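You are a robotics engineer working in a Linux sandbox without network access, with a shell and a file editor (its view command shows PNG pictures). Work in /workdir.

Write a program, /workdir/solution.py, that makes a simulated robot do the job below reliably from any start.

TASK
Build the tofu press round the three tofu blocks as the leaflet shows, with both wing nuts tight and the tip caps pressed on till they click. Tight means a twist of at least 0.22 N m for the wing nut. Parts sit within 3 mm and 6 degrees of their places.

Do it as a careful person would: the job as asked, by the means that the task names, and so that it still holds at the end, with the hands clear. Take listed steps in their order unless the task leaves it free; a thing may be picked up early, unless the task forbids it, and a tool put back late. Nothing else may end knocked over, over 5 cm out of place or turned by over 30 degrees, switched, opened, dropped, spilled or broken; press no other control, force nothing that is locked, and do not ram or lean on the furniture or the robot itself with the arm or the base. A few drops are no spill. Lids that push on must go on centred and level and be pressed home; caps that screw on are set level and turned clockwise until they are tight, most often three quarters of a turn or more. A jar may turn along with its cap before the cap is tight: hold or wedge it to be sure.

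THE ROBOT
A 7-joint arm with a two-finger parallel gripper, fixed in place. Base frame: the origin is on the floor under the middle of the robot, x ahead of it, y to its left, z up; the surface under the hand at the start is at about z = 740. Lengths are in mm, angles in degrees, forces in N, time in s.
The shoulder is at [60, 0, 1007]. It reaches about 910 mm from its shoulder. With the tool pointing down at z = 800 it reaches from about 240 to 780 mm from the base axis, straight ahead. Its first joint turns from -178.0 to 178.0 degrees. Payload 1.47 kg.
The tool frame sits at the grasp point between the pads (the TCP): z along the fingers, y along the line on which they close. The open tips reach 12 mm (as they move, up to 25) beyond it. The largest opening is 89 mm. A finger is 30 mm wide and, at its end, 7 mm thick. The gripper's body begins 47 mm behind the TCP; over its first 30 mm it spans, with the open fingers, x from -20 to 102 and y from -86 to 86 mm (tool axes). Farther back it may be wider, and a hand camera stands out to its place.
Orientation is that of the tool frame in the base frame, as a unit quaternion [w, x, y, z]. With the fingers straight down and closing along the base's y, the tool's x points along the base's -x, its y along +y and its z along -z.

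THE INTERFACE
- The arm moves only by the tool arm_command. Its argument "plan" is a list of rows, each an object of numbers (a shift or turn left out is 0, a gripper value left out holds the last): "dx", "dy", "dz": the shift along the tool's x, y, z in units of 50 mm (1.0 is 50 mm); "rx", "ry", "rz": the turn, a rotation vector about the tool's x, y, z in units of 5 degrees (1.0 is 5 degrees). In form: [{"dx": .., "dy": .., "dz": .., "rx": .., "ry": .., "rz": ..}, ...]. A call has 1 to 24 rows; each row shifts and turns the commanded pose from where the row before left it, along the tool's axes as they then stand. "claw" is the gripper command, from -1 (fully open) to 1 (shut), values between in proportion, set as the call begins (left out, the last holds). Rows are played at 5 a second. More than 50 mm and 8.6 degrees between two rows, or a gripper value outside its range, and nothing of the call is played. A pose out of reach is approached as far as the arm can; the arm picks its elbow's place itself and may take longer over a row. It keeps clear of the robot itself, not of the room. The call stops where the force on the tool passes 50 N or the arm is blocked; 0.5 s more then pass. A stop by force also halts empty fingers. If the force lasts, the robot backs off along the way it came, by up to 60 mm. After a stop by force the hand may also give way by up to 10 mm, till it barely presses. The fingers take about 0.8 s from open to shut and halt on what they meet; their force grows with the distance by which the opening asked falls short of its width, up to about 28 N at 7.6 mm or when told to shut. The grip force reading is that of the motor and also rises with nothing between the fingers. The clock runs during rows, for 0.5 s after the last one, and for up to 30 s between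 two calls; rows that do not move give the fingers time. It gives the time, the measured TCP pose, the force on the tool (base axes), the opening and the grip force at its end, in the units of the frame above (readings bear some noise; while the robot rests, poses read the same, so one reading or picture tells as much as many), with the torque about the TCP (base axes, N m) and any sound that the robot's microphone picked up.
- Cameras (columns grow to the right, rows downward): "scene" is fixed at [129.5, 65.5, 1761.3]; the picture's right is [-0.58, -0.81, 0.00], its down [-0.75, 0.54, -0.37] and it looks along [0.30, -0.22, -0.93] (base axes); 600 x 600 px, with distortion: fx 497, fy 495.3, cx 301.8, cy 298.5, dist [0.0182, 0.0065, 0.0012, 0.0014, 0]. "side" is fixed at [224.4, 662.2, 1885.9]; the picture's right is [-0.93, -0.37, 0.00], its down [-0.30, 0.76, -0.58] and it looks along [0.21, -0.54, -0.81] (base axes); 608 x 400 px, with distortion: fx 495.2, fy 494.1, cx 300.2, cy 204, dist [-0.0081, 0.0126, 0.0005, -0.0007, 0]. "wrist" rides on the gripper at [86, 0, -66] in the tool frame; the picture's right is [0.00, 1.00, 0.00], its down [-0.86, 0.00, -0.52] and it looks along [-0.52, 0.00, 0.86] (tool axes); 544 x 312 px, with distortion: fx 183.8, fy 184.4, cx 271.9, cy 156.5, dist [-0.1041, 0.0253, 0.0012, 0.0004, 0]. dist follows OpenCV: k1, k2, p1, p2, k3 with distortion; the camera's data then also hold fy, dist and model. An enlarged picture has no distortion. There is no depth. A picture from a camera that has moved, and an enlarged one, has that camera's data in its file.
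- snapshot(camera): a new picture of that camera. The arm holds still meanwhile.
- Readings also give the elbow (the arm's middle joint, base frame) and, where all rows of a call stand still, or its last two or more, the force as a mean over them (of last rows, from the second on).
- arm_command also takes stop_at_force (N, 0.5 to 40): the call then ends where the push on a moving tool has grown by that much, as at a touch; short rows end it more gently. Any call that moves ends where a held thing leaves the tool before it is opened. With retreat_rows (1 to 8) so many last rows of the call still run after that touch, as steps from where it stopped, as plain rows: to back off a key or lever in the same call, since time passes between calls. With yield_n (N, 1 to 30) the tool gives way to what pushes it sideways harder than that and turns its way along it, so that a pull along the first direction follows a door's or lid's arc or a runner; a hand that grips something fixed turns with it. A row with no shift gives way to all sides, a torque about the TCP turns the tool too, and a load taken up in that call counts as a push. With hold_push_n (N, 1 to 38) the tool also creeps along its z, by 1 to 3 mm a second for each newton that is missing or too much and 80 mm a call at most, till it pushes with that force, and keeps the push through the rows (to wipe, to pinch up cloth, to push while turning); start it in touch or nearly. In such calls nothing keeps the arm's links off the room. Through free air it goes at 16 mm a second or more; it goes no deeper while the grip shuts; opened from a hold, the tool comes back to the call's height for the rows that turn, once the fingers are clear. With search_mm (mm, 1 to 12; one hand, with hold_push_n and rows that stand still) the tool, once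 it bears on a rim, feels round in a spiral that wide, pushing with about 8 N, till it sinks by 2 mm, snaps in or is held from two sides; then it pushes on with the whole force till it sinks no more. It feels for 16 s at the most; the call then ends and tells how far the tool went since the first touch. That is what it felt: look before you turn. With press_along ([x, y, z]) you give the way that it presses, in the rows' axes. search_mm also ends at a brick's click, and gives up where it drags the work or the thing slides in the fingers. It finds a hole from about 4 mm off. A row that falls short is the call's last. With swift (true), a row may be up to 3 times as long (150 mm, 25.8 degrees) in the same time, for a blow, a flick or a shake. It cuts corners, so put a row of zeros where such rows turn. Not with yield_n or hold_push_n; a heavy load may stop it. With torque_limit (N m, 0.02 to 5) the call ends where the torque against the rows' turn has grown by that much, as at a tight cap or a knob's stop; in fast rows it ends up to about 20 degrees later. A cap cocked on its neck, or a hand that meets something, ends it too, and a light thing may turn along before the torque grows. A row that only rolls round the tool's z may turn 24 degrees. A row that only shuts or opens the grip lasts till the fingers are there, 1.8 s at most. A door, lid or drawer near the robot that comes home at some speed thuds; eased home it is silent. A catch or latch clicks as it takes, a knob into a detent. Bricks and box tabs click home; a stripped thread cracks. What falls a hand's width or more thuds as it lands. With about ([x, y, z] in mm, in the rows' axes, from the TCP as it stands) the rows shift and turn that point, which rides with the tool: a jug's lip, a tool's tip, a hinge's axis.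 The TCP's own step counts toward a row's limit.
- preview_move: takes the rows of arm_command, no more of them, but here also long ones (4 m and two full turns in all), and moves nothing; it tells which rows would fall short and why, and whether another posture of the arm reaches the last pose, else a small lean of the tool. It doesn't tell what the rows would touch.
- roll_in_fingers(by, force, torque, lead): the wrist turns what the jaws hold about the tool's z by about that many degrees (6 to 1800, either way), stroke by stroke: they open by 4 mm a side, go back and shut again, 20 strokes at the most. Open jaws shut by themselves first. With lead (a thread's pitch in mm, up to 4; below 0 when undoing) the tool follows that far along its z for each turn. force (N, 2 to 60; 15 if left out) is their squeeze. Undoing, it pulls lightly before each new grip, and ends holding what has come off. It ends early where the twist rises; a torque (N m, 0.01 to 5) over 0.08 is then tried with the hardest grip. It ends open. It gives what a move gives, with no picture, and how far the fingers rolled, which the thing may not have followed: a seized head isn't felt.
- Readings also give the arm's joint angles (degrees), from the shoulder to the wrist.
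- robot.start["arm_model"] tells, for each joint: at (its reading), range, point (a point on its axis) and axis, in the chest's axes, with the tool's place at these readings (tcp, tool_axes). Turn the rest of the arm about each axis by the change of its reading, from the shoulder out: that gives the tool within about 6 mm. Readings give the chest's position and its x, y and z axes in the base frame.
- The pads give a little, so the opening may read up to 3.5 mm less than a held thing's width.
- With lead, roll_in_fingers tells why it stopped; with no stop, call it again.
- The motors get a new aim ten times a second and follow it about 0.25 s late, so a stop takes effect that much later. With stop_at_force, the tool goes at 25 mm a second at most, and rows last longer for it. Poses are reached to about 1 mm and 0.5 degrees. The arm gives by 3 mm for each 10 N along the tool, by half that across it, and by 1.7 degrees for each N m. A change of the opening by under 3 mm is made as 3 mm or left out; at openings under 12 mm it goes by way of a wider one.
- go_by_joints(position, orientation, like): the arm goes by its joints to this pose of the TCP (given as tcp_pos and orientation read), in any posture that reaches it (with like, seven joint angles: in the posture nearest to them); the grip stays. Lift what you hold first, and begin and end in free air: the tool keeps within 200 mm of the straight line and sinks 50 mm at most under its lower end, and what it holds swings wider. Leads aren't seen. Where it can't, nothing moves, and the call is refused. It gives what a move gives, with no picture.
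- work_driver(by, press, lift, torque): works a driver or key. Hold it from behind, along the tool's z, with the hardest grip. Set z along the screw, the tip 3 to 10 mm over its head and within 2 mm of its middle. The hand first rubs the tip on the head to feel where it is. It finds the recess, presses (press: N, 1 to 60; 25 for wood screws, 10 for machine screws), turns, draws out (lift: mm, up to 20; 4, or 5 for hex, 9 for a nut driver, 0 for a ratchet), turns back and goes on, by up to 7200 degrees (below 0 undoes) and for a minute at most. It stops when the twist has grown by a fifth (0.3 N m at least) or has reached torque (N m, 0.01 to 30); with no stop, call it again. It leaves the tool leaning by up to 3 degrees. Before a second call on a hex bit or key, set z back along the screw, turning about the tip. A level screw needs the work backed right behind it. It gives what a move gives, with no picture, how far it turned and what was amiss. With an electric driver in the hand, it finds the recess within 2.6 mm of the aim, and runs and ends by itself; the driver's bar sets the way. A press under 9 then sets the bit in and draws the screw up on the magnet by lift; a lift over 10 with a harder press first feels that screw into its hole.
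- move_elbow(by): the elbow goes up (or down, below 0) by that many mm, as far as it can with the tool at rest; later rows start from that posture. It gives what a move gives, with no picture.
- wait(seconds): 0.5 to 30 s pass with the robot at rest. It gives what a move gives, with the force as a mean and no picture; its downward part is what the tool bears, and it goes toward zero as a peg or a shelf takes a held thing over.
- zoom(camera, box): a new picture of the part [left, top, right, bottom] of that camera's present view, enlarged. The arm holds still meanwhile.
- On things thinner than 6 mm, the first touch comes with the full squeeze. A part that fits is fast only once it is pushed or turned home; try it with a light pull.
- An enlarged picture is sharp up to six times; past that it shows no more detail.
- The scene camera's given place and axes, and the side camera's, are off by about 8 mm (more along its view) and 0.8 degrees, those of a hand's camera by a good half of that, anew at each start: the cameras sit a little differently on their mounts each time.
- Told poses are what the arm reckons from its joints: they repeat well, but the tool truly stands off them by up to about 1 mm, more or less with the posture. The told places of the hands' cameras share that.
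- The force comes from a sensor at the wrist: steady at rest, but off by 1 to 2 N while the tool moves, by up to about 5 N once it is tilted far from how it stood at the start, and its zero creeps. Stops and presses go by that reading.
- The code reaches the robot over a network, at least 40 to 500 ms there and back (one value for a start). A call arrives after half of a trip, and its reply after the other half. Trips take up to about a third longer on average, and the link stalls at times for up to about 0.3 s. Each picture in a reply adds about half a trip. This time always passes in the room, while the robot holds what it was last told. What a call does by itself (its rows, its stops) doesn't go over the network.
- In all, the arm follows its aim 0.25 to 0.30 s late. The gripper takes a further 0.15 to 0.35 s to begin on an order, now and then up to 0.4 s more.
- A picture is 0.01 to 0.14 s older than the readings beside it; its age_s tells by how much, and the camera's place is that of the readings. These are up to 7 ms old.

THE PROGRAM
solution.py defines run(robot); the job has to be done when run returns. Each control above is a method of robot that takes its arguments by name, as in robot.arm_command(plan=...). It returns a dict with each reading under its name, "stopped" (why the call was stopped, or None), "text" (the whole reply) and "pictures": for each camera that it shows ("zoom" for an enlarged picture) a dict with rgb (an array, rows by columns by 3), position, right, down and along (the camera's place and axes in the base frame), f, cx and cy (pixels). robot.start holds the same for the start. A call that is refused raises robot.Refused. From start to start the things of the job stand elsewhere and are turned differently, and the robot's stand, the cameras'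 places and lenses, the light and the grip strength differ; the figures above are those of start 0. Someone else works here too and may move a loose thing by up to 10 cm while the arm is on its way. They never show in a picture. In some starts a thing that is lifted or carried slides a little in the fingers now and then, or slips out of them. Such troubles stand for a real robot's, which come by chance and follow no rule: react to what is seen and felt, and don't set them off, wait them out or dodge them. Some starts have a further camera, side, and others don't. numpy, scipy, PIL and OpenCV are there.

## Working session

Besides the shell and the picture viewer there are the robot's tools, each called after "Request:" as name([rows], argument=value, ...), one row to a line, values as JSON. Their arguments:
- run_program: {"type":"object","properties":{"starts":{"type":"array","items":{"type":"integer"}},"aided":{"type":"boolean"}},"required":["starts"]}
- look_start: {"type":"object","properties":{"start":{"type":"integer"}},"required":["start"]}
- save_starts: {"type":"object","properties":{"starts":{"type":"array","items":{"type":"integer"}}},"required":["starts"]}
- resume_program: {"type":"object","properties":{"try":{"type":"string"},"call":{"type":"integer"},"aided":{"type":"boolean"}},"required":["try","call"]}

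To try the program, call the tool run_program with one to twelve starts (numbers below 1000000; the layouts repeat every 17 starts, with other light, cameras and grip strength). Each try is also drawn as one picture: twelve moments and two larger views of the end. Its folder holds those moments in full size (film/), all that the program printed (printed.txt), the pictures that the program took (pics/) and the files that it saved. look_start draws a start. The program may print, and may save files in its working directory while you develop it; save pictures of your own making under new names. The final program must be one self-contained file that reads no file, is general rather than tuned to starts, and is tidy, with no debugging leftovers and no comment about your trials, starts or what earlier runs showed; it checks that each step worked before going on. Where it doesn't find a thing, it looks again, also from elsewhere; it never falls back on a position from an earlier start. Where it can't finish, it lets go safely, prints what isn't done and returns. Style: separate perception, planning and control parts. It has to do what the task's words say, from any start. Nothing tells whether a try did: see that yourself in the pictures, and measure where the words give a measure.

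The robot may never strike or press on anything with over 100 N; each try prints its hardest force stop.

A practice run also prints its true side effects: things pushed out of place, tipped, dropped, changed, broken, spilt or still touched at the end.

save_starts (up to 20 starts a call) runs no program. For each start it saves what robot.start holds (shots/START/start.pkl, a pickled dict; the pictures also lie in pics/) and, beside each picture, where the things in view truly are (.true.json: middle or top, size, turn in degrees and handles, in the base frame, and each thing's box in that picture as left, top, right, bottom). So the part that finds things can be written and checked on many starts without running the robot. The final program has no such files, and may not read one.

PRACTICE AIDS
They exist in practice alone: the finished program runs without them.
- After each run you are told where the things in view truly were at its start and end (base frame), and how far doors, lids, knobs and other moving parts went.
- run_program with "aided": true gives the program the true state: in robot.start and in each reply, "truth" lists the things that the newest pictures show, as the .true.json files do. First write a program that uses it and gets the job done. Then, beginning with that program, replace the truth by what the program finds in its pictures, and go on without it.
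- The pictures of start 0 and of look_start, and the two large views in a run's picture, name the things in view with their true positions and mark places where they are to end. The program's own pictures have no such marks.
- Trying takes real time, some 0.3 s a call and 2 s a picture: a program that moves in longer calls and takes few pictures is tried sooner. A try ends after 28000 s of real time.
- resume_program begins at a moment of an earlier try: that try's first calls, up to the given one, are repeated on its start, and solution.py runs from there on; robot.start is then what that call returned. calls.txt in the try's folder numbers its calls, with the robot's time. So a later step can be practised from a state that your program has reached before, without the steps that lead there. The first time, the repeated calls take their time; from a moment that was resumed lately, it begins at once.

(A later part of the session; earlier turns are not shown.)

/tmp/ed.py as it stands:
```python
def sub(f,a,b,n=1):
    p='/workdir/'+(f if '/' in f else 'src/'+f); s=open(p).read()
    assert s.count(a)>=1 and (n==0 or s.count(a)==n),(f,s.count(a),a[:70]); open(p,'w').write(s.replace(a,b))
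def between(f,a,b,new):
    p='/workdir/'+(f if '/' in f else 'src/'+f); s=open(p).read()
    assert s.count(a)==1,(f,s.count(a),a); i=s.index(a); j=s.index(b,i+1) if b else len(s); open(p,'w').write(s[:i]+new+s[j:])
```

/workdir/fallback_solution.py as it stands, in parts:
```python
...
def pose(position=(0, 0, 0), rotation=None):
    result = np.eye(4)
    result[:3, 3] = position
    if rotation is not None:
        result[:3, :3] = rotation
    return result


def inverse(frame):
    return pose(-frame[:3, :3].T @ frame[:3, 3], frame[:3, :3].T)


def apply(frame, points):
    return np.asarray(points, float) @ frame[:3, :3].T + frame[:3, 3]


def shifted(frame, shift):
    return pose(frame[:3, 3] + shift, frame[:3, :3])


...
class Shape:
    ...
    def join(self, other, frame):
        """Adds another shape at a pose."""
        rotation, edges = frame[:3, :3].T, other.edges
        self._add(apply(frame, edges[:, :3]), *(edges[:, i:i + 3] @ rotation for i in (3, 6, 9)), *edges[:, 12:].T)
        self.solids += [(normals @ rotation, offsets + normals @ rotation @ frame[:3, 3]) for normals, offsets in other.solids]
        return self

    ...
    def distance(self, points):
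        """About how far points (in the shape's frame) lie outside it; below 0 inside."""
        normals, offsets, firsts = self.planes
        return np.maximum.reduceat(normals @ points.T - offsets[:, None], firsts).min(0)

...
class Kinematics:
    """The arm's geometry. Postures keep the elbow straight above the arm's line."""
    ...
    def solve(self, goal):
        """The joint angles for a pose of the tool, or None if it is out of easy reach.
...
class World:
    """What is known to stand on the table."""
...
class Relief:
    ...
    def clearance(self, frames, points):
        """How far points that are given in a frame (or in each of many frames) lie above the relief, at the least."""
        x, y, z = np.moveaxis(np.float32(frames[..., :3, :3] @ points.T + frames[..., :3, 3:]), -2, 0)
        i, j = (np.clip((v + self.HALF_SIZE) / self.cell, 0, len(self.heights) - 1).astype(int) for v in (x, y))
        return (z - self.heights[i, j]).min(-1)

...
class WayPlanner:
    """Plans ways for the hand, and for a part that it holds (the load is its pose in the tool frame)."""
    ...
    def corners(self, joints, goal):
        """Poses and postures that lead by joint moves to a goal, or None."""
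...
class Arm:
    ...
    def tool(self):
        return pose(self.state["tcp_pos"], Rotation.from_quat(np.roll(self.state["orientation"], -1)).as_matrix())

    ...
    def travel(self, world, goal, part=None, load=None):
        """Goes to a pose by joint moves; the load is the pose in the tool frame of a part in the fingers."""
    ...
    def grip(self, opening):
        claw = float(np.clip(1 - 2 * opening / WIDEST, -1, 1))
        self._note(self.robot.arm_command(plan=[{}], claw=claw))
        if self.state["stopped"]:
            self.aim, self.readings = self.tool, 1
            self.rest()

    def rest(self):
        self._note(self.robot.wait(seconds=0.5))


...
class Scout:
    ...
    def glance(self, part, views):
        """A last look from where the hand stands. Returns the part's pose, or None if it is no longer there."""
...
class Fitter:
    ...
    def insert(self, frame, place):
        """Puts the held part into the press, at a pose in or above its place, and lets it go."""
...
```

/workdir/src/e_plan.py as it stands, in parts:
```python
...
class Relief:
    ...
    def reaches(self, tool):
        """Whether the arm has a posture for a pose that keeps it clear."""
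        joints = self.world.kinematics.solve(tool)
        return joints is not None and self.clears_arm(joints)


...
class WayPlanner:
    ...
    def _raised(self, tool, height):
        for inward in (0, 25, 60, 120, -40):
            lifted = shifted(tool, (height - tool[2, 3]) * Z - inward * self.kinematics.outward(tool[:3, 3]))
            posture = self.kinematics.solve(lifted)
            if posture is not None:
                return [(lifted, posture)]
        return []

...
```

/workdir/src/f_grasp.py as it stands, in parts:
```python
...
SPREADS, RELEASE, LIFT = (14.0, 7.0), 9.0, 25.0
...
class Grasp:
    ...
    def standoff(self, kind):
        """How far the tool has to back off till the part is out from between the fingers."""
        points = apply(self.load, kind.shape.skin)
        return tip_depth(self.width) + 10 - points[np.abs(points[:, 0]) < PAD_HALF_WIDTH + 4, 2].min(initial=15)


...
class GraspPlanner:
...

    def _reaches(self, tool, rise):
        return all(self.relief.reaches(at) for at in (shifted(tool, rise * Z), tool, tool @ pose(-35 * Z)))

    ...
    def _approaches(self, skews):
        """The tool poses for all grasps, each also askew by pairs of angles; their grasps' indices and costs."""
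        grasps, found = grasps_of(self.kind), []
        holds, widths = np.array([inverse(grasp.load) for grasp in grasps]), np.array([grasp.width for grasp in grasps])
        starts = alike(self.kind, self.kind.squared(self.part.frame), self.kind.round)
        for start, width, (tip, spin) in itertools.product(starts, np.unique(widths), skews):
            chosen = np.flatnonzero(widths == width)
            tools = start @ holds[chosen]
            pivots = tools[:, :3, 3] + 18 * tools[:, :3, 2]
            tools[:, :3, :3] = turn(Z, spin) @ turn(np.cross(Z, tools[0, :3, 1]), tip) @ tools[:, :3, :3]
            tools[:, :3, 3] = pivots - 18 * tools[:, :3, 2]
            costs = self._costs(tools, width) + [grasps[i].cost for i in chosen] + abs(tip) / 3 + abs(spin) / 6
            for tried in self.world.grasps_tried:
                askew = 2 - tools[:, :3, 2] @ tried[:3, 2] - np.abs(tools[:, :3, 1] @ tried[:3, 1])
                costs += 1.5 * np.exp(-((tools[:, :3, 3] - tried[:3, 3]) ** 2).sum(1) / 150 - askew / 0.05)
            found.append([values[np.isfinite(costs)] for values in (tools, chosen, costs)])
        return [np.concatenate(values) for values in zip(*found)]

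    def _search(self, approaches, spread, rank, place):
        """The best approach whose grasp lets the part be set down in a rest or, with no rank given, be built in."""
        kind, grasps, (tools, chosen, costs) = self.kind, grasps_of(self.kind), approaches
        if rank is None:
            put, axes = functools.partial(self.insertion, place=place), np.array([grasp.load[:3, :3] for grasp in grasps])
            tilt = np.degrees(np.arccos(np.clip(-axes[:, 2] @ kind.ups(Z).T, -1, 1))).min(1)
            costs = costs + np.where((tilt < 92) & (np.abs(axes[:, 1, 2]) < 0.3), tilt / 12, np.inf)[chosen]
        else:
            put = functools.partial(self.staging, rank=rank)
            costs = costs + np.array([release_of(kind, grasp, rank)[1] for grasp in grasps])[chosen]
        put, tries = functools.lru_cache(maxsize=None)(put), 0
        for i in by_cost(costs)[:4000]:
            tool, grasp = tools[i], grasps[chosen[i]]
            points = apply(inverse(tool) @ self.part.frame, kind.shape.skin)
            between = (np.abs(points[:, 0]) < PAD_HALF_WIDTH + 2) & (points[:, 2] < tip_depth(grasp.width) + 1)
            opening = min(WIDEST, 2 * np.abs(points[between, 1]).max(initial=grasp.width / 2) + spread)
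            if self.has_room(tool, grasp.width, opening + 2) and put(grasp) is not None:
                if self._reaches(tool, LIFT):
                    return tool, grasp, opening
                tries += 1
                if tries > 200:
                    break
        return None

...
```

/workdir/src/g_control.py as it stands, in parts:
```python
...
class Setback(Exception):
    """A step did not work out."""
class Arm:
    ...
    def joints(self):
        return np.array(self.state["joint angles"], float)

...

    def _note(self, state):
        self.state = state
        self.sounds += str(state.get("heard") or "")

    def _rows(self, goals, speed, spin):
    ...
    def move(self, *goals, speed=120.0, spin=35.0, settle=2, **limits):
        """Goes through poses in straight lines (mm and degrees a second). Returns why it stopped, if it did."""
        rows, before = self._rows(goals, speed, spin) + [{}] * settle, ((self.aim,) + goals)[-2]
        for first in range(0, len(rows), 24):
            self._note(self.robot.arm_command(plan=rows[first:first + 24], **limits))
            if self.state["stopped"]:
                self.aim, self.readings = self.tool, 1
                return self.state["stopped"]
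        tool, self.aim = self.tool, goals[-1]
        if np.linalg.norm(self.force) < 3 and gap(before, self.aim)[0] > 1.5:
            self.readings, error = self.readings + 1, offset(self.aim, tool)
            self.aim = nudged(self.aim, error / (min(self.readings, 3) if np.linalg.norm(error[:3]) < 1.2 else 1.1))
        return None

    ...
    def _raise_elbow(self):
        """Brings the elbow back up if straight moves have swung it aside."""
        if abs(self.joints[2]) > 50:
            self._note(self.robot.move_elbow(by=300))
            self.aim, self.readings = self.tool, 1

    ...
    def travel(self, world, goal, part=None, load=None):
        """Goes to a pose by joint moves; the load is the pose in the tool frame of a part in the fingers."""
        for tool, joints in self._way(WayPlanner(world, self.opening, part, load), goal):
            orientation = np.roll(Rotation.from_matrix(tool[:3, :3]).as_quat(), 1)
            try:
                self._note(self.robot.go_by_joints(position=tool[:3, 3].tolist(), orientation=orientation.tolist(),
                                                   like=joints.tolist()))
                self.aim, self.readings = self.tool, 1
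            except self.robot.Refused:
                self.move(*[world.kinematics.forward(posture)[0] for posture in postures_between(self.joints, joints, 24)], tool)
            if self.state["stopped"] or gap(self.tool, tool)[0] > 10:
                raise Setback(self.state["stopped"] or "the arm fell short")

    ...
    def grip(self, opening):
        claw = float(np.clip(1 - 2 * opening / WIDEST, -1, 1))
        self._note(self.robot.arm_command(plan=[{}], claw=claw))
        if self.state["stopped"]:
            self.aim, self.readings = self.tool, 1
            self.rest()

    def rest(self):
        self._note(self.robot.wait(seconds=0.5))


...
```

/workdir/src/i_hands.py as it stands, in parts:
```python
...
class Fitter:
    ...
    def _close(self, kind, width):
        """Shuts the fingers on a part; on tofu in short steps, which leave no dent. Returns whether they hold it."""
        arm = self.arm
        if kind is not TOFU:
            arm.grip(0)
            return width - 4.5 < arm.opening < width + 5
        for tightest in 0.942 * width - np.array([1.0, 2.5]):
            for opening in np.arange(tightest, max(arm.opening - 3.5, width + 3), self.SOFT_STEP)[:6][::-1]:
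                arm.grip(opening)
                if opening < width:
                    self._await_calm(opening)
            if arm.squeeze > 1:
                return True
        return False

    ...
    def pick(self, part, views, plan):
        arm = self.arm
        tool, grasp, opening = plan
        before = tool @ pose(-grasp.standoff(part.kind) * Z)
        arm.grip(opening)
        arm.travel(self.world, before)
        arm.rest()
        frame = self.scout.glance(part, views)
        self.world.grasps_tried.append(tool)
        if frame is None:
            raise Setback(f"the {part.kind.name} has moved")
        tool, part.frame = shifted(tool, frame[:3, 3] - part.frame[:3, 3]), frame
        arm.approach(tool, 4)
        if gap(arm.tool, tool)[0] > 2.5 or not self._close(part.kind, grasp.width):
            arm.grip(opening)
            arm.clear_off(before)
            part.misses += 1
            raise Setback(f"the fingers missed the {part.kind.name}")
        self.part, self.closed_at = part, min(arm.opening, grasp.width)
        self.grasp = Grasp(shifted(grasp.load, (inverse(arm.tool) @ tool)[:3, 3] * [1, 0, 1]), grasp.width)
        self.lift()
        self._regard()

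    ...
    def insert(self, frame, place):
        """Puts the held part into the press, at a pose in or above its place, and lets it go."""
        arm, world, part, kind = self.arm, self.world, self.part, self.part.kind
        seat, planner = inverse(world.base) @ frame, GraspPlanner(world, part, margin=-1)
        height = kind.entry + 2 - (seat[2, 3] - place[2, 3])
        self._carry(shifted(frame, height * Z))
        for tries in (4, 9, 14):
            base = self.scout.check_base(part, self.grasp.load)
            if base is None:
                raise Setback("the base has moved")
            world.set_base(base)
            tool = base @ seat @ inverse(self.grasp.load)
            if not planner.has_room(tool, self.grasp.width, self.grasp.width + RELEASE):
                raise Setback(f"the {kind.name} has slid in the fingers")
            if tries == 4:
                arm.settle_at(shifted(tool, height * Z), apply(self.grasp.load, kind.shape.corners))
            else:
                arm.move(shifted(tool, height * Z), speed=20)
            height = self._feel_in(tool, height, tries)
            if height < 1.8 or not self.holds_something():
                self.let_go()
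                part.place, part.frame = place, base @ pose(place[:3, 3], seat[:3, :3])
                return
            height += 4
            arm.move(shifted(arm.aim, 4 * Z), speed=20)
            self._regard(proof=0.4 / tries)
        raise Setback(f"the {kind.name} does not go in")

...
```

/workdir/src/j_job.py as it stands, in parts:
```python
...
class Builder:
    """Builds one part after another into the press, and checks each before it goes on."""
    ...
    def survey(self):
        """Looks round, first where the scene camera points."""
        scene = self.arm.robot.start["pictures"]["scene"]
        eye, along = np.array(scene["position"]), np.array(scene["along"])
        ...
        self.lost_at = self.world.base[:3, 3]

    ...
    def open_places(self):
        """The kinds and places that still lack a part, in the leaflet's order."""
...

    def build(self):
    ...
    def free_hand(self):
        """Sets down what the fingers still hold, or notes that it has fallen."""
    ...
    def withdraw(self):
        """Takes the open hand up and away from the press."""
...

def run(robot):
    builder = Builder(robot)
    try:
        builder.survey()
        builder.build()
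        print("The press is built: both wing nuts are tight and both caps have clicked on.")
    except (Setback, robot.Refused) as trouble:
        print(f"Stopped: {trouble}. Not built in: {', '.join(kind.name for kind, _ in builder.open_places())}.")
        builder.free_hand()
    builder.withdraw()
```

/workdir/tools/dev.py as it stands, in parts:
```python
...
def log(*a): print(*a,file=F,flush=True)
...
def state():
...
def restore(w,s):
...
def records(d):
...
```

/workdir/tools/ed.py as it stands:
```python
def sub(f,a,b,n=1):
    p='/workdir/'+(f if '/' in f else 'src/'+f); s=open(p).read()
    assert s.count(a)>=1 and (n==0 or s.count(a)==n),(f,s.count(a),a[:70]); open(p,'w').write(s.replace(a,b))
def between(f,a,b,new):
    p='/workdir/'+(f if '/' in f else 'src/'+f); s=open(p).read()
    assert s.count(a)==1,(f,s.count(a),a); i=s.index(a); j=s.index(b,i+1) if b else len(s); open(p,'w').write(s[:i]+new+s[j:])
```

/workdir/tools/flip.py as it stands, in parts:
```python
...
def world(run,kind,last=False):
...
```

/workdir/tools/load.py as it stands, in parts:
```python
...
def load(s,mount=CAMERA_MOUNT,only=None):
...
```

```bash
cd /workdir && n=$(grep -n 'noway' runs/031_start138/log.txt | head -1 | cut -d: -f1); sed -n "$((n-5)),$((n+60))p" runs/031_start138/log.txt | grep -v '^  #' | cut -c1-170 | head -24; grep -B3 -m1 noway runs/031_start140/log.txt | cut -c1-170; sed -n '/^class Relief/,$p' src/e_plan.py
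```

```text
 inspect tofu block 0.68 (673.2 -301.7 761.2 y112.9 t0.0) moved 0.9
 plan tofu block (673.2 -301.7 771.7 y-67.1 t0.0v) load[ 0.   -0.   10.39] w50 open64 0.0s
 noway [-26.  36.  -0.  81.   1.  61.  -1.] (673.2 -301.7 814.7 y-67.1 t0.0v)
 noway [-26.  34.  -1.  76.   1.  68.  -1.] (673.2 -301.7 814.7 y-67.1 t0.0v)
 noway [-26.  33.  -1.  68.   1.  76.  -1.] (673.2 -301.7 814.7 y-67.1 t0.0v)
 noway [-26.  35.  -1.  58.   1.  85.  -0.] (673.2 -301.7 814.7 y-67.1 t0.0v)
 SETBACK there is no clear way
== tofu block [33.  0.]
 inspect tofu block 0.69 (673.4 -301.7 761.1 y112.9 t0.0) moved 0.3
 plan tofu block (673.4 -301.7 771.7 y-67.1 t0.0v) load[ 0.   -0.   10.39] w50 open64 0.0s
 noway [-26.  36.  -1.  81.   2.  61.  -1.] (673.4 -301.7 814.7 y-67.1 t0.0v)
 noway [-26.  34.  -1.  76.   2.  68.  -1.] (673.4 -301.7 814.7 y-67.1 t0.0v)
 noway [-26.  33.  -1.  68.   2.  76.  -1.] (673.4 -301.7 814.7 y-67.1 t0.0v)
 noway [-26.  35.  -1.  58.   2.  85.  -1.] (673.4 -301.7 814.7 y-67.1 t0.0v)
 SETBACK there is no clear way
== tofu block [33.  0.]
 inspect tofu block 0.68 (673.1 -301.6 761.4 y112.9 t0.0) moved 0.2
 plan tofu block (673.1 -301.6 771.7 y-67.1 t0.0v) load[ 0.   -0.   10.39] w50 open64 0.0s
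 noway [-26.  36.  -1.  81.   1.  61.  -1.] (673.1 -301.6 814.7 y-67.1 t0.0v)
 noway [-26.  34.  -1.  76.   1.  68.  -1.] (673.1 -301.6 814.7 y-67.1 t0.0v)
 noway [-26.  33.  -1.  68.   1.  76.  -1.] (673.1 -301.6 814.7 y-67.1 t0.0v)
 noway [-26.  35.  -1.  58.   2.  85.  -1.] (673.1 -301.6 814.7 y-67.1 t0.0v)
 SETBACK there is no clear way
== tofu block [33.  0.]
 inspect tofu block 0.68 (741.9 231.2 765.5 y106.5 t11.7) moved 0.4
 plan tofu block (735.8 231.0 781.5 y16.5 t5.6v) load[ 6.   -0.   16.01] w31 open45 0.3s
  #131 arm1 {'claw': -0.01} t169 [721.0,186.7,889.8] F[-0.01,0.08,0.12] T-0.01 w44.9 g0.2  
 noway [10. 56.  1. 46. 16. 82. -7.] (734.8 235.2 824.7 y16.5 t5.6v)
class Relief:
    """A height map of all that stands on the table (but for one part), grown by a margin."""

    HALF_SIZE, WRIST_RADIUS, ARM_RADIUS = 1150, 47.0, 62.0

    def __init__(self, world, margin, without=None):
        self.world, self.obstacles, self.cell = world, world.obstacles(without), max(1.0, margin / 3)
        axis = np.arange(-self.HALF_SIZE, self.HALF_SIZE, self.cell) + self.cell / 2
        self.heights = np.full((len(axis), len(axis)), world.table + margin, np.float32)
        for shape, frame in self.obstacles:
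            corners = apply(frame, shape.corners)
            window = tuple(slice(*np.searchsorted(axis, [v.min() - 1.4 * margin, v.max() + 1.4 * margin]))
                           for v in corners.T[:2])
            x, y = np.float32(axis[window[0], None]), np.float32(axis[window[1]])
            for normals, offsets in shape.solids:
                normals = normals @ frame[:3, :3].T
                top, bottom = np.inf, -np.inf
                for (a, b, c), d in zip((normals + 1e-5 * Z).tolist(), (offsets + margin + normals @ frame[:3, 3]).tolist()):
                    height = (d - a * x) / c - b * y / c
                    top, bottom = (np.minimum(top, height), bottom) if c > 0 else (top, np.maximum(bottom, height))
                self.heights[window] = np.maximum(self.heights[window], np.where(top > bottom, top, 0))

    def clearance(self, frames, points):
        """How far points that are given in a frame (or in each of many frames) lie above the relief, at the least."""
        x, y, z = np.moveaxis(np.float32(frames[..., :3, :3] @ points.T + frames[..., :3, 3:]), -2, 0)
        i, j = (np.clip((v + self.HALF_SIZE) / self.cell, 0, len(self.heights) - 1).astype(int) for v in (x, y))
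        return (z - self.heights[i, j]).min(-1)

    def clears(self, frames, points):
        return self.clearance(frames, points) > 0

    def clears_arm(self, joints):
        groups = zip(self.world.kinematics.balls(joints), (self.WRIST_RADIUS, self.ARM_RADIUS))
        return not any(balls[:, 2].min() < self.world.table + radius + 10
                       or any(shape.touches(apply(inverse(frame), balls), radius) for shape, frame in self.obstacles)
                       for balls, radius in groups)

    def reaches(self, tool):
        """Whether the arm has a posture for a pose that keeps it clear."""
        joints = self.world.kinematics.solve(tool)
        return joints is not None and self.clears_arm(joints)


def pointing_down(yaw):
    """The tool's axes with the fingers straight down and the camera toward a heading."""
    return turn(Z, yaw) @ np.diag([1.0, -1.0, -1.0])


def plan_view(world, target, distance, wish, rolls=(0, 40, -40, 80, -80, 120, -120), unlike=(), subject=None):
    """A tool pose from which the camera sees a point, from about the wished direction, or None."""
    sight = CAMERA_MOUNT[:3, :3] @ unit([0, -0.3, 1])
    bearing = heading(world.kinematics.outward(target))
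    others = [leaning(a, tilt) for tilt in (12, 24, 36, 48) for a in range(0, 360, 30)]
    relief = Relief(world, 25)
    for direction in [wish] + sorted(others, key=lambda d: angle_between(d, wish)):
        eye = target + distance * direction
        if any(angle_between(direction, d) < 22 for d in unlike):
            continue
        if subject and any(shape.hides(apply(inverse(frame), eye), apply(inverse(frame), [target + 15 * direction]), 3)[0]
                           for shape, frame in world.things(subject) + world.fixtures):
            continue
        for roll in rolls:
            axes = pointing_down(bearing + roll)
            axes = turn_between(axes @ sight, -direction) @ axes
            tool = pose(eye - axes @ CAMERA_MOUNT[:3, 3], axes)
            if relief.clears(tool, gripper_shape(WIDEST).skin) and relief.reaches(tool):
                return tool
    return None


def postures_between(a, b, step):
    """The postures of a joint move, about so many mm of the hand's way apart."""
    return np.linspace(a, b, int(np.abs((b - a) * [9, 9, 9, 7, 4, 4, 3]).max() / step) + 3)[1:-1]


class WayPlanner:
    """Plans ways for the hand, and for a part that it holds (the load is its pose in the tool frame)."""

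    def __init__(self, world, opening, part=None, load=None):
        self.world, self.kinematics, self.part, self.hand = world, world.kinematics, part, gripper_shape(opening)
        self.tight, self.wide = Relief(world, 2, part), Relief(world, 20, part)
        self.body = np.vstack([self.hand.hull] + ([apply(load, part.kind.shape.hull)] if part else []))

    def _raised(self, tool, height):
        for inward in (0, 25, 60, 120, -40):
            lifted = shifted(tool, (height - tool[2, 3]) * Z - inward * self.kinematics.outward(tool[:3, 3]))
            posture = self.kinematics.solve(lifted)
            if posture is not None:
                return [(lifted, posture)]
        return []

    def _is_clear(self, posture, ends):
        """Whether a posture leaves room to spare; near the ends of the way less will do."""
        tool = self.kinematics.forward(posture)[0]
        away = min(np.abs(apply(tool - end, self.hand.corners)).max() for end in ends)
        return away <= 12 or ((self.wide if away > 70 else self.tight).clears(tool, self.body) and self.wide.clears_arm(posture))

    def corners(self, joints, goal):
        """Poses and postures that lead by joint moves to a goal, or None."""
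        ends, last = (self.kinematics.forward(joints)[0], goal), self.kinematics.solve(goal)
        for height in self.world.table + np.array([0, 130, 170, 210, 250, 300, 360, 430] if last is not None else []):
            way = [step for tool in ends if height > tool[2, 3] + 10 for step in self._raised(tool, height)] + [(goal, last)]
            postures = [joints] + [posture for _, posture in way]
            if all(self._is_clear(posture, ends) for a, b in zip(postures, postures[1:]) for posture in postures_between(a, b, 12)):
                return way
        return None

    def low_path(self, joints, way):
        """Poses in short steps along a way, lowered to just above all that stands on the table."""
        tools = [self.kinematics.forward(joints)[0]]
        for corner, posture in way:
            tools += [self.kinematics.forward(between)[0] for between in postures_between(joints, posture, 20)] + [corner]
            joints = posture
        tools = np.array(tools)
        tops = [apply(part.frame, part.kind.shape.corners)[:, 2].max() for part in self.world.parts
                if part.place is None and part is not self.part]
        lowest = (tools[:, 2, :3] @ self.body.T).min(1) + tools[:, 2, 3]
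        drops = np.minimum(self.wide.clearance(tools, self.body), lowest - max(tops, default=0) - 5)
        drops *= [0] + [drop > 0 and self.wide.reaches(shifted(tool, -drop * Z)) for tool, drop in zip(tools[1:-1], drops[1:])] + [0]
        along = np.cumsum([0] + [np.abs(apply(a - b, self.body)[:, :2]).max() for a, b in zip(tools, tools[1:])])
        heights = (tools[:, 2, 3] - drops - 3 * np.maximum(np.abs(along - along[:, None]) - 20, 0)).max(1)
        tools[:, 2, 3] = np.minimum(tools[:, 2, 3], heights)
        return [tool for tool, after in zip(tools[1:], tools[2:]) if max(gap(tool, after)) > 2] + [tools[-1]]
```

```bash
cd /workdir && sed -n '/^class Kinematics/,/^class Part/p' src/e_plan.py
```

```text
class Kinematics:
    """The arm's geometry. Postures keep the elbow straight above the arm's line."""

    FREE = [0, 1, 3, 4, 5, 6]
    ELBOW_BEND, LEAST_WRIST_BEND = (37.0, 172.0), 10.0

    def __init__(self, start):
        model = start["arm_model"]
        chest = pose(start["chest position"], np.transpose(start["chest axes"]))
        self.at = np.array(model["at"], float)
        self.low, self.high = (np.array(model["range"], float) + [6, -6]).T
        self.low[3], self.high[3] = self.ELBOW_BEND
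        self.points = apply(chest, model["point"])
        self.axes = unit(np.array(model["axis"]) @ chest[:3, :3].T)
        self.tool = chest @ pose(model["tcp"], Rotation.from_matrix(np.transpose(model["tool_axes"])).as_matrix())
        self.shoulder = self.points[0]
        self.twists = np.zeros((7, 4, 4))
        for twist, point, axis in zip(self.twists, self.points, self.axes):
            twist[:3, :3] = np.cross(np.eye(3), axis)
            twist[:3, 3] = np.cross(point, axis)
        wrist = apply(inverse(self.tool), self.points[5])
        self.wrist_aside, self.wrist_behind = np.linalg.norm(wrist[:2]), -wrist[2]
        self.spans = [np.linalg.norm(self.forward(bend * np.eye(7)[3])[1][5] - self.shoulder) for bend in self.ELBOW_BEND]

    def forward(self, joints):
        """The tool's pose, and each joint's point and axis."""
        angles = np.radians(joints - self.at)[:, None, None]
        steps = np.eye(4) + np.sin(angles) * self.twists + (1 - np.cos(angles)) * (self.twists @ self.twists)
        links = np.array(list(itertools.accumulate(steps, np.matmul)))
        return (links[-1] @ self.tool, np.einsum("nij,nj->ni", links[:, :3, :3], self.points) + links[:, :3, 3],
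                np.einsum("nij,nj->ni", links[:, :3, :3], self.axes))

    def outward(self, point):
        """The level direction from the shoulder to a point."""
        return unit((point - self.shoulder) * [1, 1, 0])

    def to_wrist(self, tools):
        return tools[..., :3, 3] - self.wrist_behind * tools[..., :3, 2] - self.shoulder

    def may_reach(self, tools):
        """A quick test for one pose or many: whether the wrist is neither too near nor too far."""
        wrist = self.to_wrist(tools)
        aside = np.linalg.norm(np.cross(wrist, tools[..., :3, 2]), axis=-1)
        straight = np.hypot((wrist * tools[..., :3, 2]).sum(-1), aside - self.wrist_aside)
        return (straight < self.spans[0]) & (straight > self.spans[1]) & (np.linalg.norm(wrist[..., :2], axis=-1) > 190)

    def solve(self, goal):
        """The joint angles for a pose of the tool, or None if it is out of easy reach.

        Only straight ahead may the upper arm lean far back; to the sides the elbow would near the camera's mast.
        """
        if not self.may_reach(goal):
            return None
        bearing = heading(self.to_wrist(goal))
        upright = turn_between(goal[:3, 2], -Z) @ goal[:3, 0]
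        joints = np.array([bearing, 0, 0, 110, 0, 70, wrap(bearing - heading(upright))], float)
        for _ in range(30):
            tool, points, axes = self.forward(joints)
            error = np.concatenate([goal[:3, 3] - tool[:3, 3],
                                    200 * cv2.Rodrigues(goal[:3, :3] @ tool[:3, :3].T)[0].ravel()])
            if np.linalg.norm(error) < 0.3:
                joints = wrap(joints)
                farthest_back = np.interp(abs(joints[0]), (20, 45), (-55, -34))
                easy = joints[1] > farthest_back and abs(joints[4]) < 110 and abs(joints[5]) > self.LEAST_WRIST_BEND
                return joints if easy and (joints > self.low).all() and (joints < self.high).all() else None
            jacobian = np.hstack([np.cross(axes, tool[:3, 3] - points), 200 * axes])[self.FREE]
            step = np.degrees(np.linalg.solve(jacobian @ jacobian.T + 30 * np.eye(6), jacobian @ error))
            joints[self.FREE] += step * min(1.0, 25 / np.abs(step).max())
        return None

    def balls(self, joints):
        """Centres of the balls that cover the wrist, and of those that cover the forearm."""
        tool, points, _ = self.forward(joints)
        return (tool[:3, 3] - np.outer((185, 225, 265), tool[:3, 2]),
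                points[5] + np.outer((0, 0.2, 0.4, 0.7), points[3] - points[5]))


@dataclass(eq=False)
class Part:
```

```bash
cd /workdir && cat > tools/noway.py <<'E'
import sys; sys.path.insert(0,'/workdir/tools')
from dev import *
for d in sys.argv[1:]:
    d='/workdir/runs/'+d
    w=World(Kinematics(pickle.load(open(d+'/start.pkl','rb'))),740)
    r=next(r for r in records(d) if r['tag']=='noway'); restore(w,r['state']); pl=WayPlanner(w,64); g=r['goal']; j=r['joints']; k=w.kinematics
    print(d[-3:],'way',pl.corners(j,g) is not None,'goal',k.solve(g),'tight',pl.tight.clearance(g,pl.body),'wide',pl.wide.clearance(g,pl.body))
    for h in (0,30,60,100,150): t=shifted(g,h*Z); print('  up',h,'leaflet',round(LEAFLET.shape.distance(apply(inverse(w.fixtures[0][1])@t,pl.body)).min()),end='')
    print()
E
python tools/noway.py 031_start138 031_start140; grep -A3 -m1 'SETBACK' runs/031_start140/log.txt | cut -c1-100;  grep -m3 ' plan ' runs/031_start140/log.txt | cut -c1-130
```

```text
138 way False goal [-26.2   52.93   0.    62.99  -0.01  64.07  40.91] tight 48.684753 wide -193.96863
  up 0 leaflet 6  up 30 leaflet 10  up 60 leaflet 10  up 100 leaflet 10  up 150 leaflet 10
140 way False goal None tight 57.07721 wide -6.6674194
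  up 0 leaflet 59  up 30 leaflet 70  up 60 leaflet 75  up 100 leaflet 92  up 150 leaflet 117
 SETBACK there is no clear way
== tofu block [0. 0.]
  #132 go_  t172 [640.7,224.6,851.3] F[-0.3,-0.8,0.0] T0.06 w44.9 g0.2  
  #133 arm1 {'claw': -1.0} t174 [640.4,224.3,851.2] F[-0.12,-0.76,0.02] T0.08 w88.8 g0.0  
 plan drain plate (647.3 114.8 772.3 y-44.9 t0.0v) load[28.   -0.   18.08] w56 open70 0.2s
 plan tofu block (735.8 231.0 781.5 y16.5 t5.6v) load[ 6.   -0.   16.01] w31 open45 0.3s
 plan tofu block (735.9 231.1 781.5 y16.5 t5.6v) load[ 6.   -0.   16.01] w31 open45 0.0s
```

```bash
cd /workdir && python - <<'E'
import sys; sys.path.insert(0,'/workdir/tools')
from ed import *
sub('i_hands.py',"""        arm.grip(opening)
        arm.travel(self.world, before)
        arm.rest()
        frame = self.scout.glance(part, views)
        self.world.grasps_tried.append(tool)
""","""        self.world.grasps_tried.append(tool)
        arm.grip(opening)
        arm.travel(self.world, before)
        arm.rest()
        frame = self.scout.glance(part, views)
""")
sub('f_grasp.py',"""                askew = 2 - tools[:, :3, 2] @ tried[:3, 2] - np.abs(tools[:, :3, 1] @ tried[:3, 1])
                costs += 1.5 * np.exp(-((tools[:, :3, 3] - tried[:3, 3]) ** 2).sum(1) / 150 - askew / 0.05)
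""","""                closing, pointing = (tools[:, :3, 1:3] * tried[:3, 1:3]).sum(1).T
                apart = ((tools[:, :3, 3] - tried[:3, 3]) ** 2).sum(1) / 150 + (2 - pointing - np.abs(closing)) / 0.05
                costs += (1.5 + 0.4 * closing) * np.exp(-apart)
""")
sub('f_grasp.py',"""    def _reaches(self, tool, rise):
        return all(self.relief.reaches(at) for at in (shifted(tool, rise * Z), tool, tool @ pose(-35 * Z)))""","""    def _reaches(self, tool, rise, standoff=35):
        return all(self.relief.reaches(at) for at in (shifted(tool, rise * Z), tool, tool @ pose(-standoff * Z)))""")
sub('f_grasp.py',"                if self._reaches(tool, LIFT):","                if self._reaches(tool, LIFT, grasp.standoff(kind)):")
sub('e_plan.py',"""    def _raised(self, tool, height):
        for inward in (0, 25, 60, 120, -40):
""","""    def _raised(self, tool, height, drawn_in):
        for inward in drawn_in + np.array([0, 25, 60, 120, -40]):
""")
sub('e_plan.py',"""        for height in self.world.table + np.array([0, 130, 170, 210, 250, 300, 360, 430] if last is not None else []):
            way = [step for tool in ends if height > tool[2, 3] + 10 for step in self._raised(tool, height)] + [(goal, last)]
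""","""        heights = self.world.table + np.array([0, 130, 170, 210, 250, 300, 360, 430] if last is not None else [])
        for drawn_in, height in itertools.product((0, 50, 110), heights):
            way = [step for tool in ends if height > tool[2, 3] + 10 for step in self._raised(tool, height, drawn_in)]
            way.append((goal, last))
""")
sub('e_plan.py',"""            corners = apply(frame, shape.corners)
            window = tuple(slice(*np.searchsorted(axis, [v.min() - 1.4 * margin, v.max() + 1.4 * margin]))
                           for v in corners.T[:2])
""","""            corners, room = apply(frame, shape.corners), max(margin, self.LEAFLET_ROOM) if shape is LEAFLET.shape else margin
            window = tuple(slice(*np.searchsorted(axis, [v.min() - 1.4 * room, v.max() + 1.4 * room])) for v in corners.T[:2])
""")
sub('e_plan.py',"(offsets + margin + normals @ frame[:3, 3])","(offsets + room + normals @ frame[:3, 3])")
sub('e_plan.py',"    HALF_SIZE, WRIST_RADIUS, ARM_RADIUS = 1150, 47.0, 62.0\n","    HALF_SIZE, WRIST_RADIUS, ARM_RADIUS, LEAFLET_ROOM = 1150, 47.0, 62.0, 12.0\n")
E
python tools/noway.py 031_start138 | head -1; grep -E '^ (feel|base|settle|held|examine)' runs/031_start137/log.txt | sed -n '/held long/,/examine cross/p' | tr -s ' ' | grep -v settle | cut -c1-100 | sed 's/0\. /0 /g'
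```

```text
138 way False goal [-26.2   52.93   0.    62.99  -0.01  64.07  40.91] tight -162.29779 wide -193.96863
 held long wall 0.56 d[-0.06 -0.73 -0 ] r[-0 -0.05 0 ] 0.1s
 held long wall 0.61 d[ 0.01 -0.21 0 ] r[ 0 -0.02 0 ] 0.1s
 base d[-0.78 -0.16 0 ] r[0.01 0 0.02]
 feel long wall h3.9 calls 8 at [ -1.08 -34.44 55.91] aim [ -0.76 -34.17 52. ]
 held long wall 0.62 d[-0.02 -0.04 0 ] r[ 0 -0.1 0.02] 0.1s
 base d[-1.39 -0.2 0 ] r[0.01 0 0.17]
 feel long wall h0.2 calls 11 at [ -2.18 -34.21 52.21] aim [ -1.28 -34.21 52. ]
 examine long wall 0.77 d[ 0.21 -0.48 -0.84] a0.5
 held long wall 0.56 d[ 0 -0.72 -0 ] r[-0 -0.04 0.01] 0.1s
 held long wall 0.55 d[-0.02 -0.25 -0 ] r[ 0 -0.04 -0 ] 0.1s
 base d[-0.82 -0.38 0 ] r[0.01 0 0 ]
 feel long wall h4.6 calls 8 at [-1.07 32.54 56.64] aim [-0.81 33.61 52. ]
 held long wall 0.63 d[-0.02 0 -0 ] r[-0 -0.06 0.02] 0.1s
 base d[-1.11 -0.12 0 ] r[0.01 0 0.14]
 feel long wall h0.1 calls 11 at [-1.61 33.51 52.04] aim [-1.19 33.87 52. ]
 examine long wall 0.81 d[ 0.24 -0.51 -0.34] a0.3
 held short wall 0.50 d[ 0.05 -0.42 0 ] r[-0 0.03 0 ] 0.1s
 held short wall 0.55 d[ 0.01 -0.34 0 ] r[-0 0.04 0.01] 0.1s
 base d[-0.2 -0.39 -0 ] r[0.01 0 0.03]
 feel short wall h-0.0 calls 2 at [-58.73 0.1 62.02] aim [-58.19 -0.43 62. ]
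 examine short wall 0.62 d[-0.16 -0.92 -0.72] a0.2
 held short wall 0.56 d[ 0.05 -0.52 0 ] r[-0 0.03 -0.01] 0.1s
 held short wall 0.58 d[ 0.04 -0.3 0 ] r[-0 0.04 0 ] 0.1s
 base d[-0.14 -0.49 -0 ] r[0.01 0 0.08]
 feel short wall h0.1 calls 2 at [57.79 -0.8 62.12] aim [57.86 -0.42 62. ]
 examine short wall 0.60 d[ 0.15 -0.37 -0.05] a0.6
 held press block 0.50 d[-0.21 -0.89 -0 ] r[ 0 0.1 -0.02] 0.1s
 held press block 0.61 d[-0.13 -0.12 -0 ] r[ 0.01 0.08 -0 ] 0.1s
 base d[-1.17 -0.26 0 ] r[ 0.01 0 -0.06]
 feel press block h0.4 calls 1 at [-1.62 -0.8 84.42] aim [-1.16 -0.26 84. ]
 examine press block 0.70 d[-0.15 -0.71 -0.26] a0.5
 held cross bar 0.75 d[-0.73 -1.06 0.94] r[-0.02 -0.83 -0.04] 0.1s
 held cross bar 0.64 d[ 0.05 -0.05 -0 ] r[ 0 0.03 -0 ] 0.1s
 base d[-0.59 0.09 0 ] r[ 0.01 0 -0 ]
 feel cross bar h12.2 calls 8 at [ -0.68 -0.69 118.18] aim [ -0.58 0.08 106. ]
 held cross bar 0.66 d[ 0.06 0.02 -0 ] r[ 0 -0.06 -0.02] 0.1s
 base d[-0.59 -0.13 0 ] r[ 0.01 0 -0.05]
 feel cross bar h30.7 calls 17 at [ -0.36 -0.24 136.68] aim [ -0.58 -0.14 106. ]
 held cross bar 0.66 d[ 0.18 0.11 -0.4 ] r[-0.01 -0.35 0.03] 0.1s
 base d[-0.32 -0.18 0 ] r[ 0.01 0 -0.03]
 feel cross bar h-0.0 calls 14 at [ -1.33 -0.28 105.98] aim [ -0.31 -0.19 106. ]
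 examine cross bar 0.71 d[ 0.24 -0.54 -0.21] a0.5
```

```bash
cd /workdir && cat > tools/bias.py <<'E'
import sys,glob,re; sys.path.insert(0,'/workdir/tools')
from dev import *
out=collections.defaultdict(list)
for d in sorted(sum([glob.glob(f'/workdir/runs/{p}*') for p in sys.argv[1:]],[])):
    R=[(inverse(r['before'])@r['views'][-1][3]) for r in records(d) if r['tag']=='base']; i=-1; n=0
    for l in open(d+'/log.txt'):
        if l.startswith(' base'): i+=1
        if l.startswith('=='): n=0
        m=re.match(r' feel (.*) h(\S+) calls (\d+) at \[(.*)\] aim \[(.*)\]',l)
        if m:
            n+=int(m[3])
            if float(m[2])<1.8:
                e=np.array(m[4].split(),float)-np.array(m[5].split(),float); y=R[i][:3,1]; x=np.cross(Z,y)
                out[m[1]].append('.' if n<=2 else f" {d[-3:]}:{e@x:.1f},{e@y:.1f} ")
for k,v in out.items(): print(k,''.join(v))
E
timeout 550 python tools/bias.py 028 029 031
```

```text
drain plate ..... 129:0.9,-0.4 ............
tofu block .....................................................
long wall . 124:-0.1,-0.1  125:-0.4,-0.3 . 126:0.4,0.3 ... 128:-0.5,0.5  128:0.1,-0.2 .. 130:0.2,-0.5 .. 131:0.9,-0.4 ... 133:-0.8,0.1  134:-0.4,-0.3  134:-0.7,-0.1  135:-0.4,-0.5  135:1.9,-0.3 . 136:0.2,-0.4  137:0.9,0.0  137:0.4,-0.4 ..... 141:-0.2,0.6 
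short wall  124:-0.6,-0.1  124:-0.3,0.4  125:0.4,-0.4 ... 127:-0.4,0.1 .. 128:-0.0,0.1  129:0.0,0.1  129:1.1,0.1 .... 132:0.6,-0.3  132:0.3,-0.4  133:-0.3,0.7 ...............
press block .................
cross bar . 125:-0.6,0.6  126:-0.1,-0.3 . 128:-0.2,-0.3 .... 133:-0.4,-0.3 ... 137:1.0,-0.1  139:-0.6,0.0 ..
nylon washer .......... 129:0.4,0.3 . 130:-0.4,-0.2 .....................
wing nut  124:-0.5,-0.1  124:-0.4,0.2  125:-0.6,0.5 .. 126:-0.7,0.5 ..... 129:-0.3,-0.4 .. 131:-1.0,-0.1 ...................
tip cap .. 125:-0.2,-0.7 ...... 128:-0.5,-0.3 ..... 131:-0.5,0.2 .... 134:0.4,-0.0  134:0.3,-0.1 .. 136:-0.5,-0.1 .........
```

```bash
cd /workdir && python - <<'E'
import sys; sys.path.insert(0,'/workdir/tools')
from ed import *
sub('i_hands.py',"for tries in (4, 9, 14):","for tries in (4, 10, 22):")
E
(timeout 560 python tools/plans.py 0 > /tmp/c0.txt 2>&1 & timeout 560 python tools/plans.py 1 > /tmp/c1.txt 2>&1; wait); cat /tmp/c0.txt /tmp/c1.txt | cut -c1-90 | head -40;  python - <<'E'
import sys; sys.path.insert(0,'/workdir/tools')
from dev import *
print([(r['kind'],r['call']) for r in records('runs/031_start138') if r['tag']=='step'][:5])
E
```

```text
102 16
104 12 nylon:t45
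106 13 tofub:stage
108 16 tofub:stage
110 16 tofub:stage
112 13
114 15 tofub:stage wingn:t85 tipca:t90
116 13 tofub:stage tofub:stage tofub:stage tipca:t90
118 14 tofub:stage longw:stage cross:stage wingn:stage
121 14 nylon:t45
123 16 tofub:stage tipca:t90
103 3
105 16 tofub:stage tipca:t90
107 1
109 13 tofub:stage tofub:stage
111 16 tofub:stage tofub:stage tipca:t90 tipca:t90
113 13
115 16 tofub:stage tofub:stage wingn:t90
117 16 tipca:stage
120 15 tipca:t90
122 16 tofub:stage tipca:t90
[('drain plate', 84), ('tofu block', 125), ('tofu block', 174), ('tofu block', 232), ('tofu block', 245)]
```

```bash
cd /workdir && sed -n '1,/^class Kinematics/p;/^class Part/,/^class Relief/p' src/e_plan.py; cat tools/build.py; sed -n '1,40p' src/a_geometry.py
```

```text
from d_detect import *  # BUILD-DROP

# ======================================================================================
# Planning: the arm's reach, the room that the hand needs, viewpoints and ways
# ======================================================================================


class Kinematics:
class Part:
    """One part: where it was last seen, its place in the press once it is built in, and how often the fingers missed it."""

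    kind: Kind
    frame: np.ndarray
    place: np.ndarray = None
    misses: int = 0


class World:
    """What is known to stand on the table."""

    def __init__(self, kinematics, table):
        self.kinematics, self.table = kinematics, table
        self.base = None
        self.mats, self.fixtures, self.parts = [], [], []
        self.grasps_tried = []
        self.column = Shape(40).rod(0, 0, 72, -400, 70), pose(kinematics.shoulder)

    def set_base(self, frame):
        """Takes a new pose of the base, with all that is built in, if it differs by more than a look can err."""
        distance, angle = gap(frame, self.base)
        if distance > 1.5 or angle > 0.7:
            for part in self.parts:
                if part.place is not None:
                    part.frame = frame @ inverse(self.base) @ part.frame
            self.base = frame

    def things(self, without=None):
        """Shapes and poses of the base and the parts."""
        found = [(part.kind.shape, part.frame) for part in self.parts if part is not without]
        return found + ([(BASE.shape, self.base)] if self.base is not None else [])

    def press(self):
        """The shape of the base with all that has been built in."""
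        shape = Shape(0).join(BASE.shape, np.eye(4))
        for part in self.parts:
            if part.place is not None:
                shape.join(part.kind.shape, inverse(self.base) @ part.frame)
        return shape

    def loose(self, kind):
        return [part for part in self.parts if part.kind is kind and part.place is None]

    def over_base(self, frame):
        return bool((np.abs(apply(inverse(self.base), frame[:3, 3])[:2]) < BASE.shape.bounds[1, :2]).all())

    def missing(self, kind):
        return len(kind.places) - sum(part.kind is kind for part in self.parts)

    def obstacles(self, without=None):
        return self.things(without) + self.mats + self.fixtures + [self.column]

    def ground(self, points):
        """The height of the table or mat under points."""
        height = np.full(np.shape(points)[:-1], self.table)
        for shape, frame in self.mats:
            inside = (np.abs(apply(inverse(frame), points)[..., :2]) < shape.corners.max(0)[:2]).all(-1)
            height = np.where(inside, self.table + MAT_THICKNESS, height)
        return height

    def rested(self, kind, frame):
        """A measured pose, set exactly on the ground if it lies flat there."""
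        drop = frame[2, 3] - kind.below(frame) - self.ground(frame[:3, 3])
        return shifted(frame, -drop * Z) if gap(kind.levelled(frame), frame)[1] < 0.5 and abs(drop) < 2.5 else frame

    def spots(self, centre, radius, step, heights=(0,)):
        """Points in a circle, at some heights above the table, where things may stand."""
        axis = np.arange(-radius, radius + 1, step)
        points = grid(axis, axis, heights)
        points = points[np.linalg.norm(points[:, :2], axis=1) <= radius] + [centre[0], centre[1], self.table]
        return points[np.linalg.norm((points - self.kinematics.shoulder)[:, :2], axis=1) > 160]

    def perches(self, centre, radius, step, reach):
        """The spots on the table and the mats, and those higher up that have something within reach to lie on."""
        layers = [self.spots(centre, radius, step, (0, MAT_THICKNESS))]
        for height in np.arange(MAT_THICKNESS + step, SHOULDER + 20, step):
            points = self.spots(centre, radius, step, [height])
            away = np.min([shape.distance(apply(inverse(frame), points)) for shape, frame in self.things() + self.fixtures], 0)
            layers.append(points[(away > -step) & (away < max(step, reach / 2))])
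        return np.vstack(layers)


class Relief:
import glob,re,sys
out=''
for f in sorted(glob.glob('/workdir/src/[a-z]_*.py')):
    s=''.join(l for l in open(f) if 'BUILD-DROP' not in l)
    out+=('\n\n' if out else '')+s.strip('\n')+'\n'
open(sys.argv[1] if len(sys.argv)>1 else '/workdir/solution.py','w').write(out); compile(out,'s','exec'); print(out.count('\n'),'lines')
"""Builds the tofu press round the three tofu blocks, in the order of the leaflet.

The file has five parts: geometry and part models, perception, planning, control, and the job.
Lengths are in mm and angles in degrees. A pose is a 4 x 4 matrix in the robot's base frame.
"""
import collections
import functools
import itertools
from dataclasses import dataclass, field

import cv2
import numpy as np
from scipy.spatial.transform import Rotation

# ======================================================================================
# Geometry
# ======================================================================================

X, Y, Z = np.eye(3)


def unit(v):
    v = np.asarray(v, float)
    return v / np.maximum(np.linalg.norm(v, axis=-1, keepdims=True), 1e-12)


def wrap(angle, period=360.0):
    return (angle + period / 2) % period - period / 2


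def turn(axis, angle):
    """The rotation matrix for a turn about an axis."""
    return cv2.Rodrigues(unit(axis) * np.radians(angle))[0]


def turn_vector(rotation):
    """The rotation vector of a matrix, in degrees."""
    return np.degrees(Rotation.from_matrix(rotation[:3, :3]).as_rotvec())
```

```bash
cd /workdir && python - <<'E'
import sys; sys.path.insert(0,'/workdir/tools')
from ed import *
sub('g_control.py',"""    def _note(self, state):
        self.state = state
        self.sounds += str(state.get("heard") or "")
""","""    def _call(self, control, **arguments):
        try:
            self.state = control(**arguments)
        except self.robot.Refused as refusal:
            raise Setback(f"a move was refused ({refusal})") from refusal
        self.sounds += str(self.state.get("heard") or "")
""")
sub('g_control.py',"self._note(self.robot.arm_command(plan=rows[first:first + 24], **limits))","self._call(self.robot.arm_command, plan=rows[first:first + 24], **limits)")
sub('g_control.py',"self._note(self.robot.move_elbow(by=300))","self._call(self.robot.move_elbow, by=300)")
sub('g_control.py',"""                self._note(self.robot.go_by_joints(position=tool[:3, 3].tolist(), orientation=orientation.tolist(),
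                                                   like=joints.tolist()))
                self.aim, self.readings = self.tool, 1
            except self.robot.Refused:
""","""                self._call(self.robot.go_by_joints, position=tool[:3, 3].tolist(), orientation=orientation.tolist(),
                           like=joints.tolist())
                self.aim, self.readings = self.tool, 1
            except Setback:
""")
sub('g_control.py',"self._note(self.robot.arm_command(plan=[{}], claw=claw))","self._call(self.robot.arm_command, plan=[{}], claw=claw)")
sub('g_control.py',"self._note(self.robot.wait(seconds=0.5))","self._call(self.robot.wait, seconds=0.5)")
between('j_job.py',"def run(robot):",None,'''def run(robot):
    builder = Builder(robot)
    troubles = (Setback, robot.Refused, ValueError, IndexError)
    try:
        builder.survey()
        builder.build()
        print("The press is built: both wing nuts are tight and both caps have clicked on.")
    except troubles as trouble:
        print(f"Stopped: {trouble}. Not built in: {', '.join(kind.name for kind, _ in builder.open_places())}.")
    try:
        builder.free_hand()
        builder.withdraw()
    except troubles as trouble:
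        print(f"The hand is not clear: {trouble}.")
''')
E
grep -n '_note' src/*.py; python tools/build.py /tmp/s.py; cp tools/devsol.py solution.py; grep -h -B1 -A3 REFUSED runs/031_start140/log.txt runs/029_start131/log.txt | cut -c1-200
```

```text
2370 lines
  #537 wai  t728 [211.4,290.1,933.8] F[-0.1,-0.58,0.03] T-0.02 w88.8 g0.1  
  #539 go_by_joints REFUSED it found no way there; nothing moved [117. -16.   0. 147. -38.  66.  98.]
  #540 arm24  t734 [58.6,313.7,900.1] F[-0.1,-1.2,0.0] T0.07 w88.8 g0.0  
  #541 arm6  t737 [25.2,330.1,908.8] F[-0.29,-1.63,0.16] T0.11 w88.8 g0.1  
  #542 wai  t738 [25.3,330.0,908.7] F[-0.18,-1.59,0.14] T0.13 w88.8 g0.3  
--
  #614 go_  t827 [469.2,-40.4,910.3] F[-0.6,-1.1,-1.0] T0.0 w30.0 g0.0  
  #615 go_by_joints REFUSED it found no way there; nothing moved [-28. -44.   0. 166.  40.  46. -42.]
  #616 arm18  t831 [370.1,-73.2,938.7] F[-0.25,-1.85,-2.92] T0.13 w30.0 g0.0  
  #617 arm1 {'claw': -1.0} t833 [369.9,-73.3,938.7] F[-0.01,-1.69,-3.07] T0.13 w88.8 g0.1  
  #618 wai  t834 [369.9,-73.3,938.7] F[0.04,-1.67,-3.09] T0.14 w88.8 g0.0  
```

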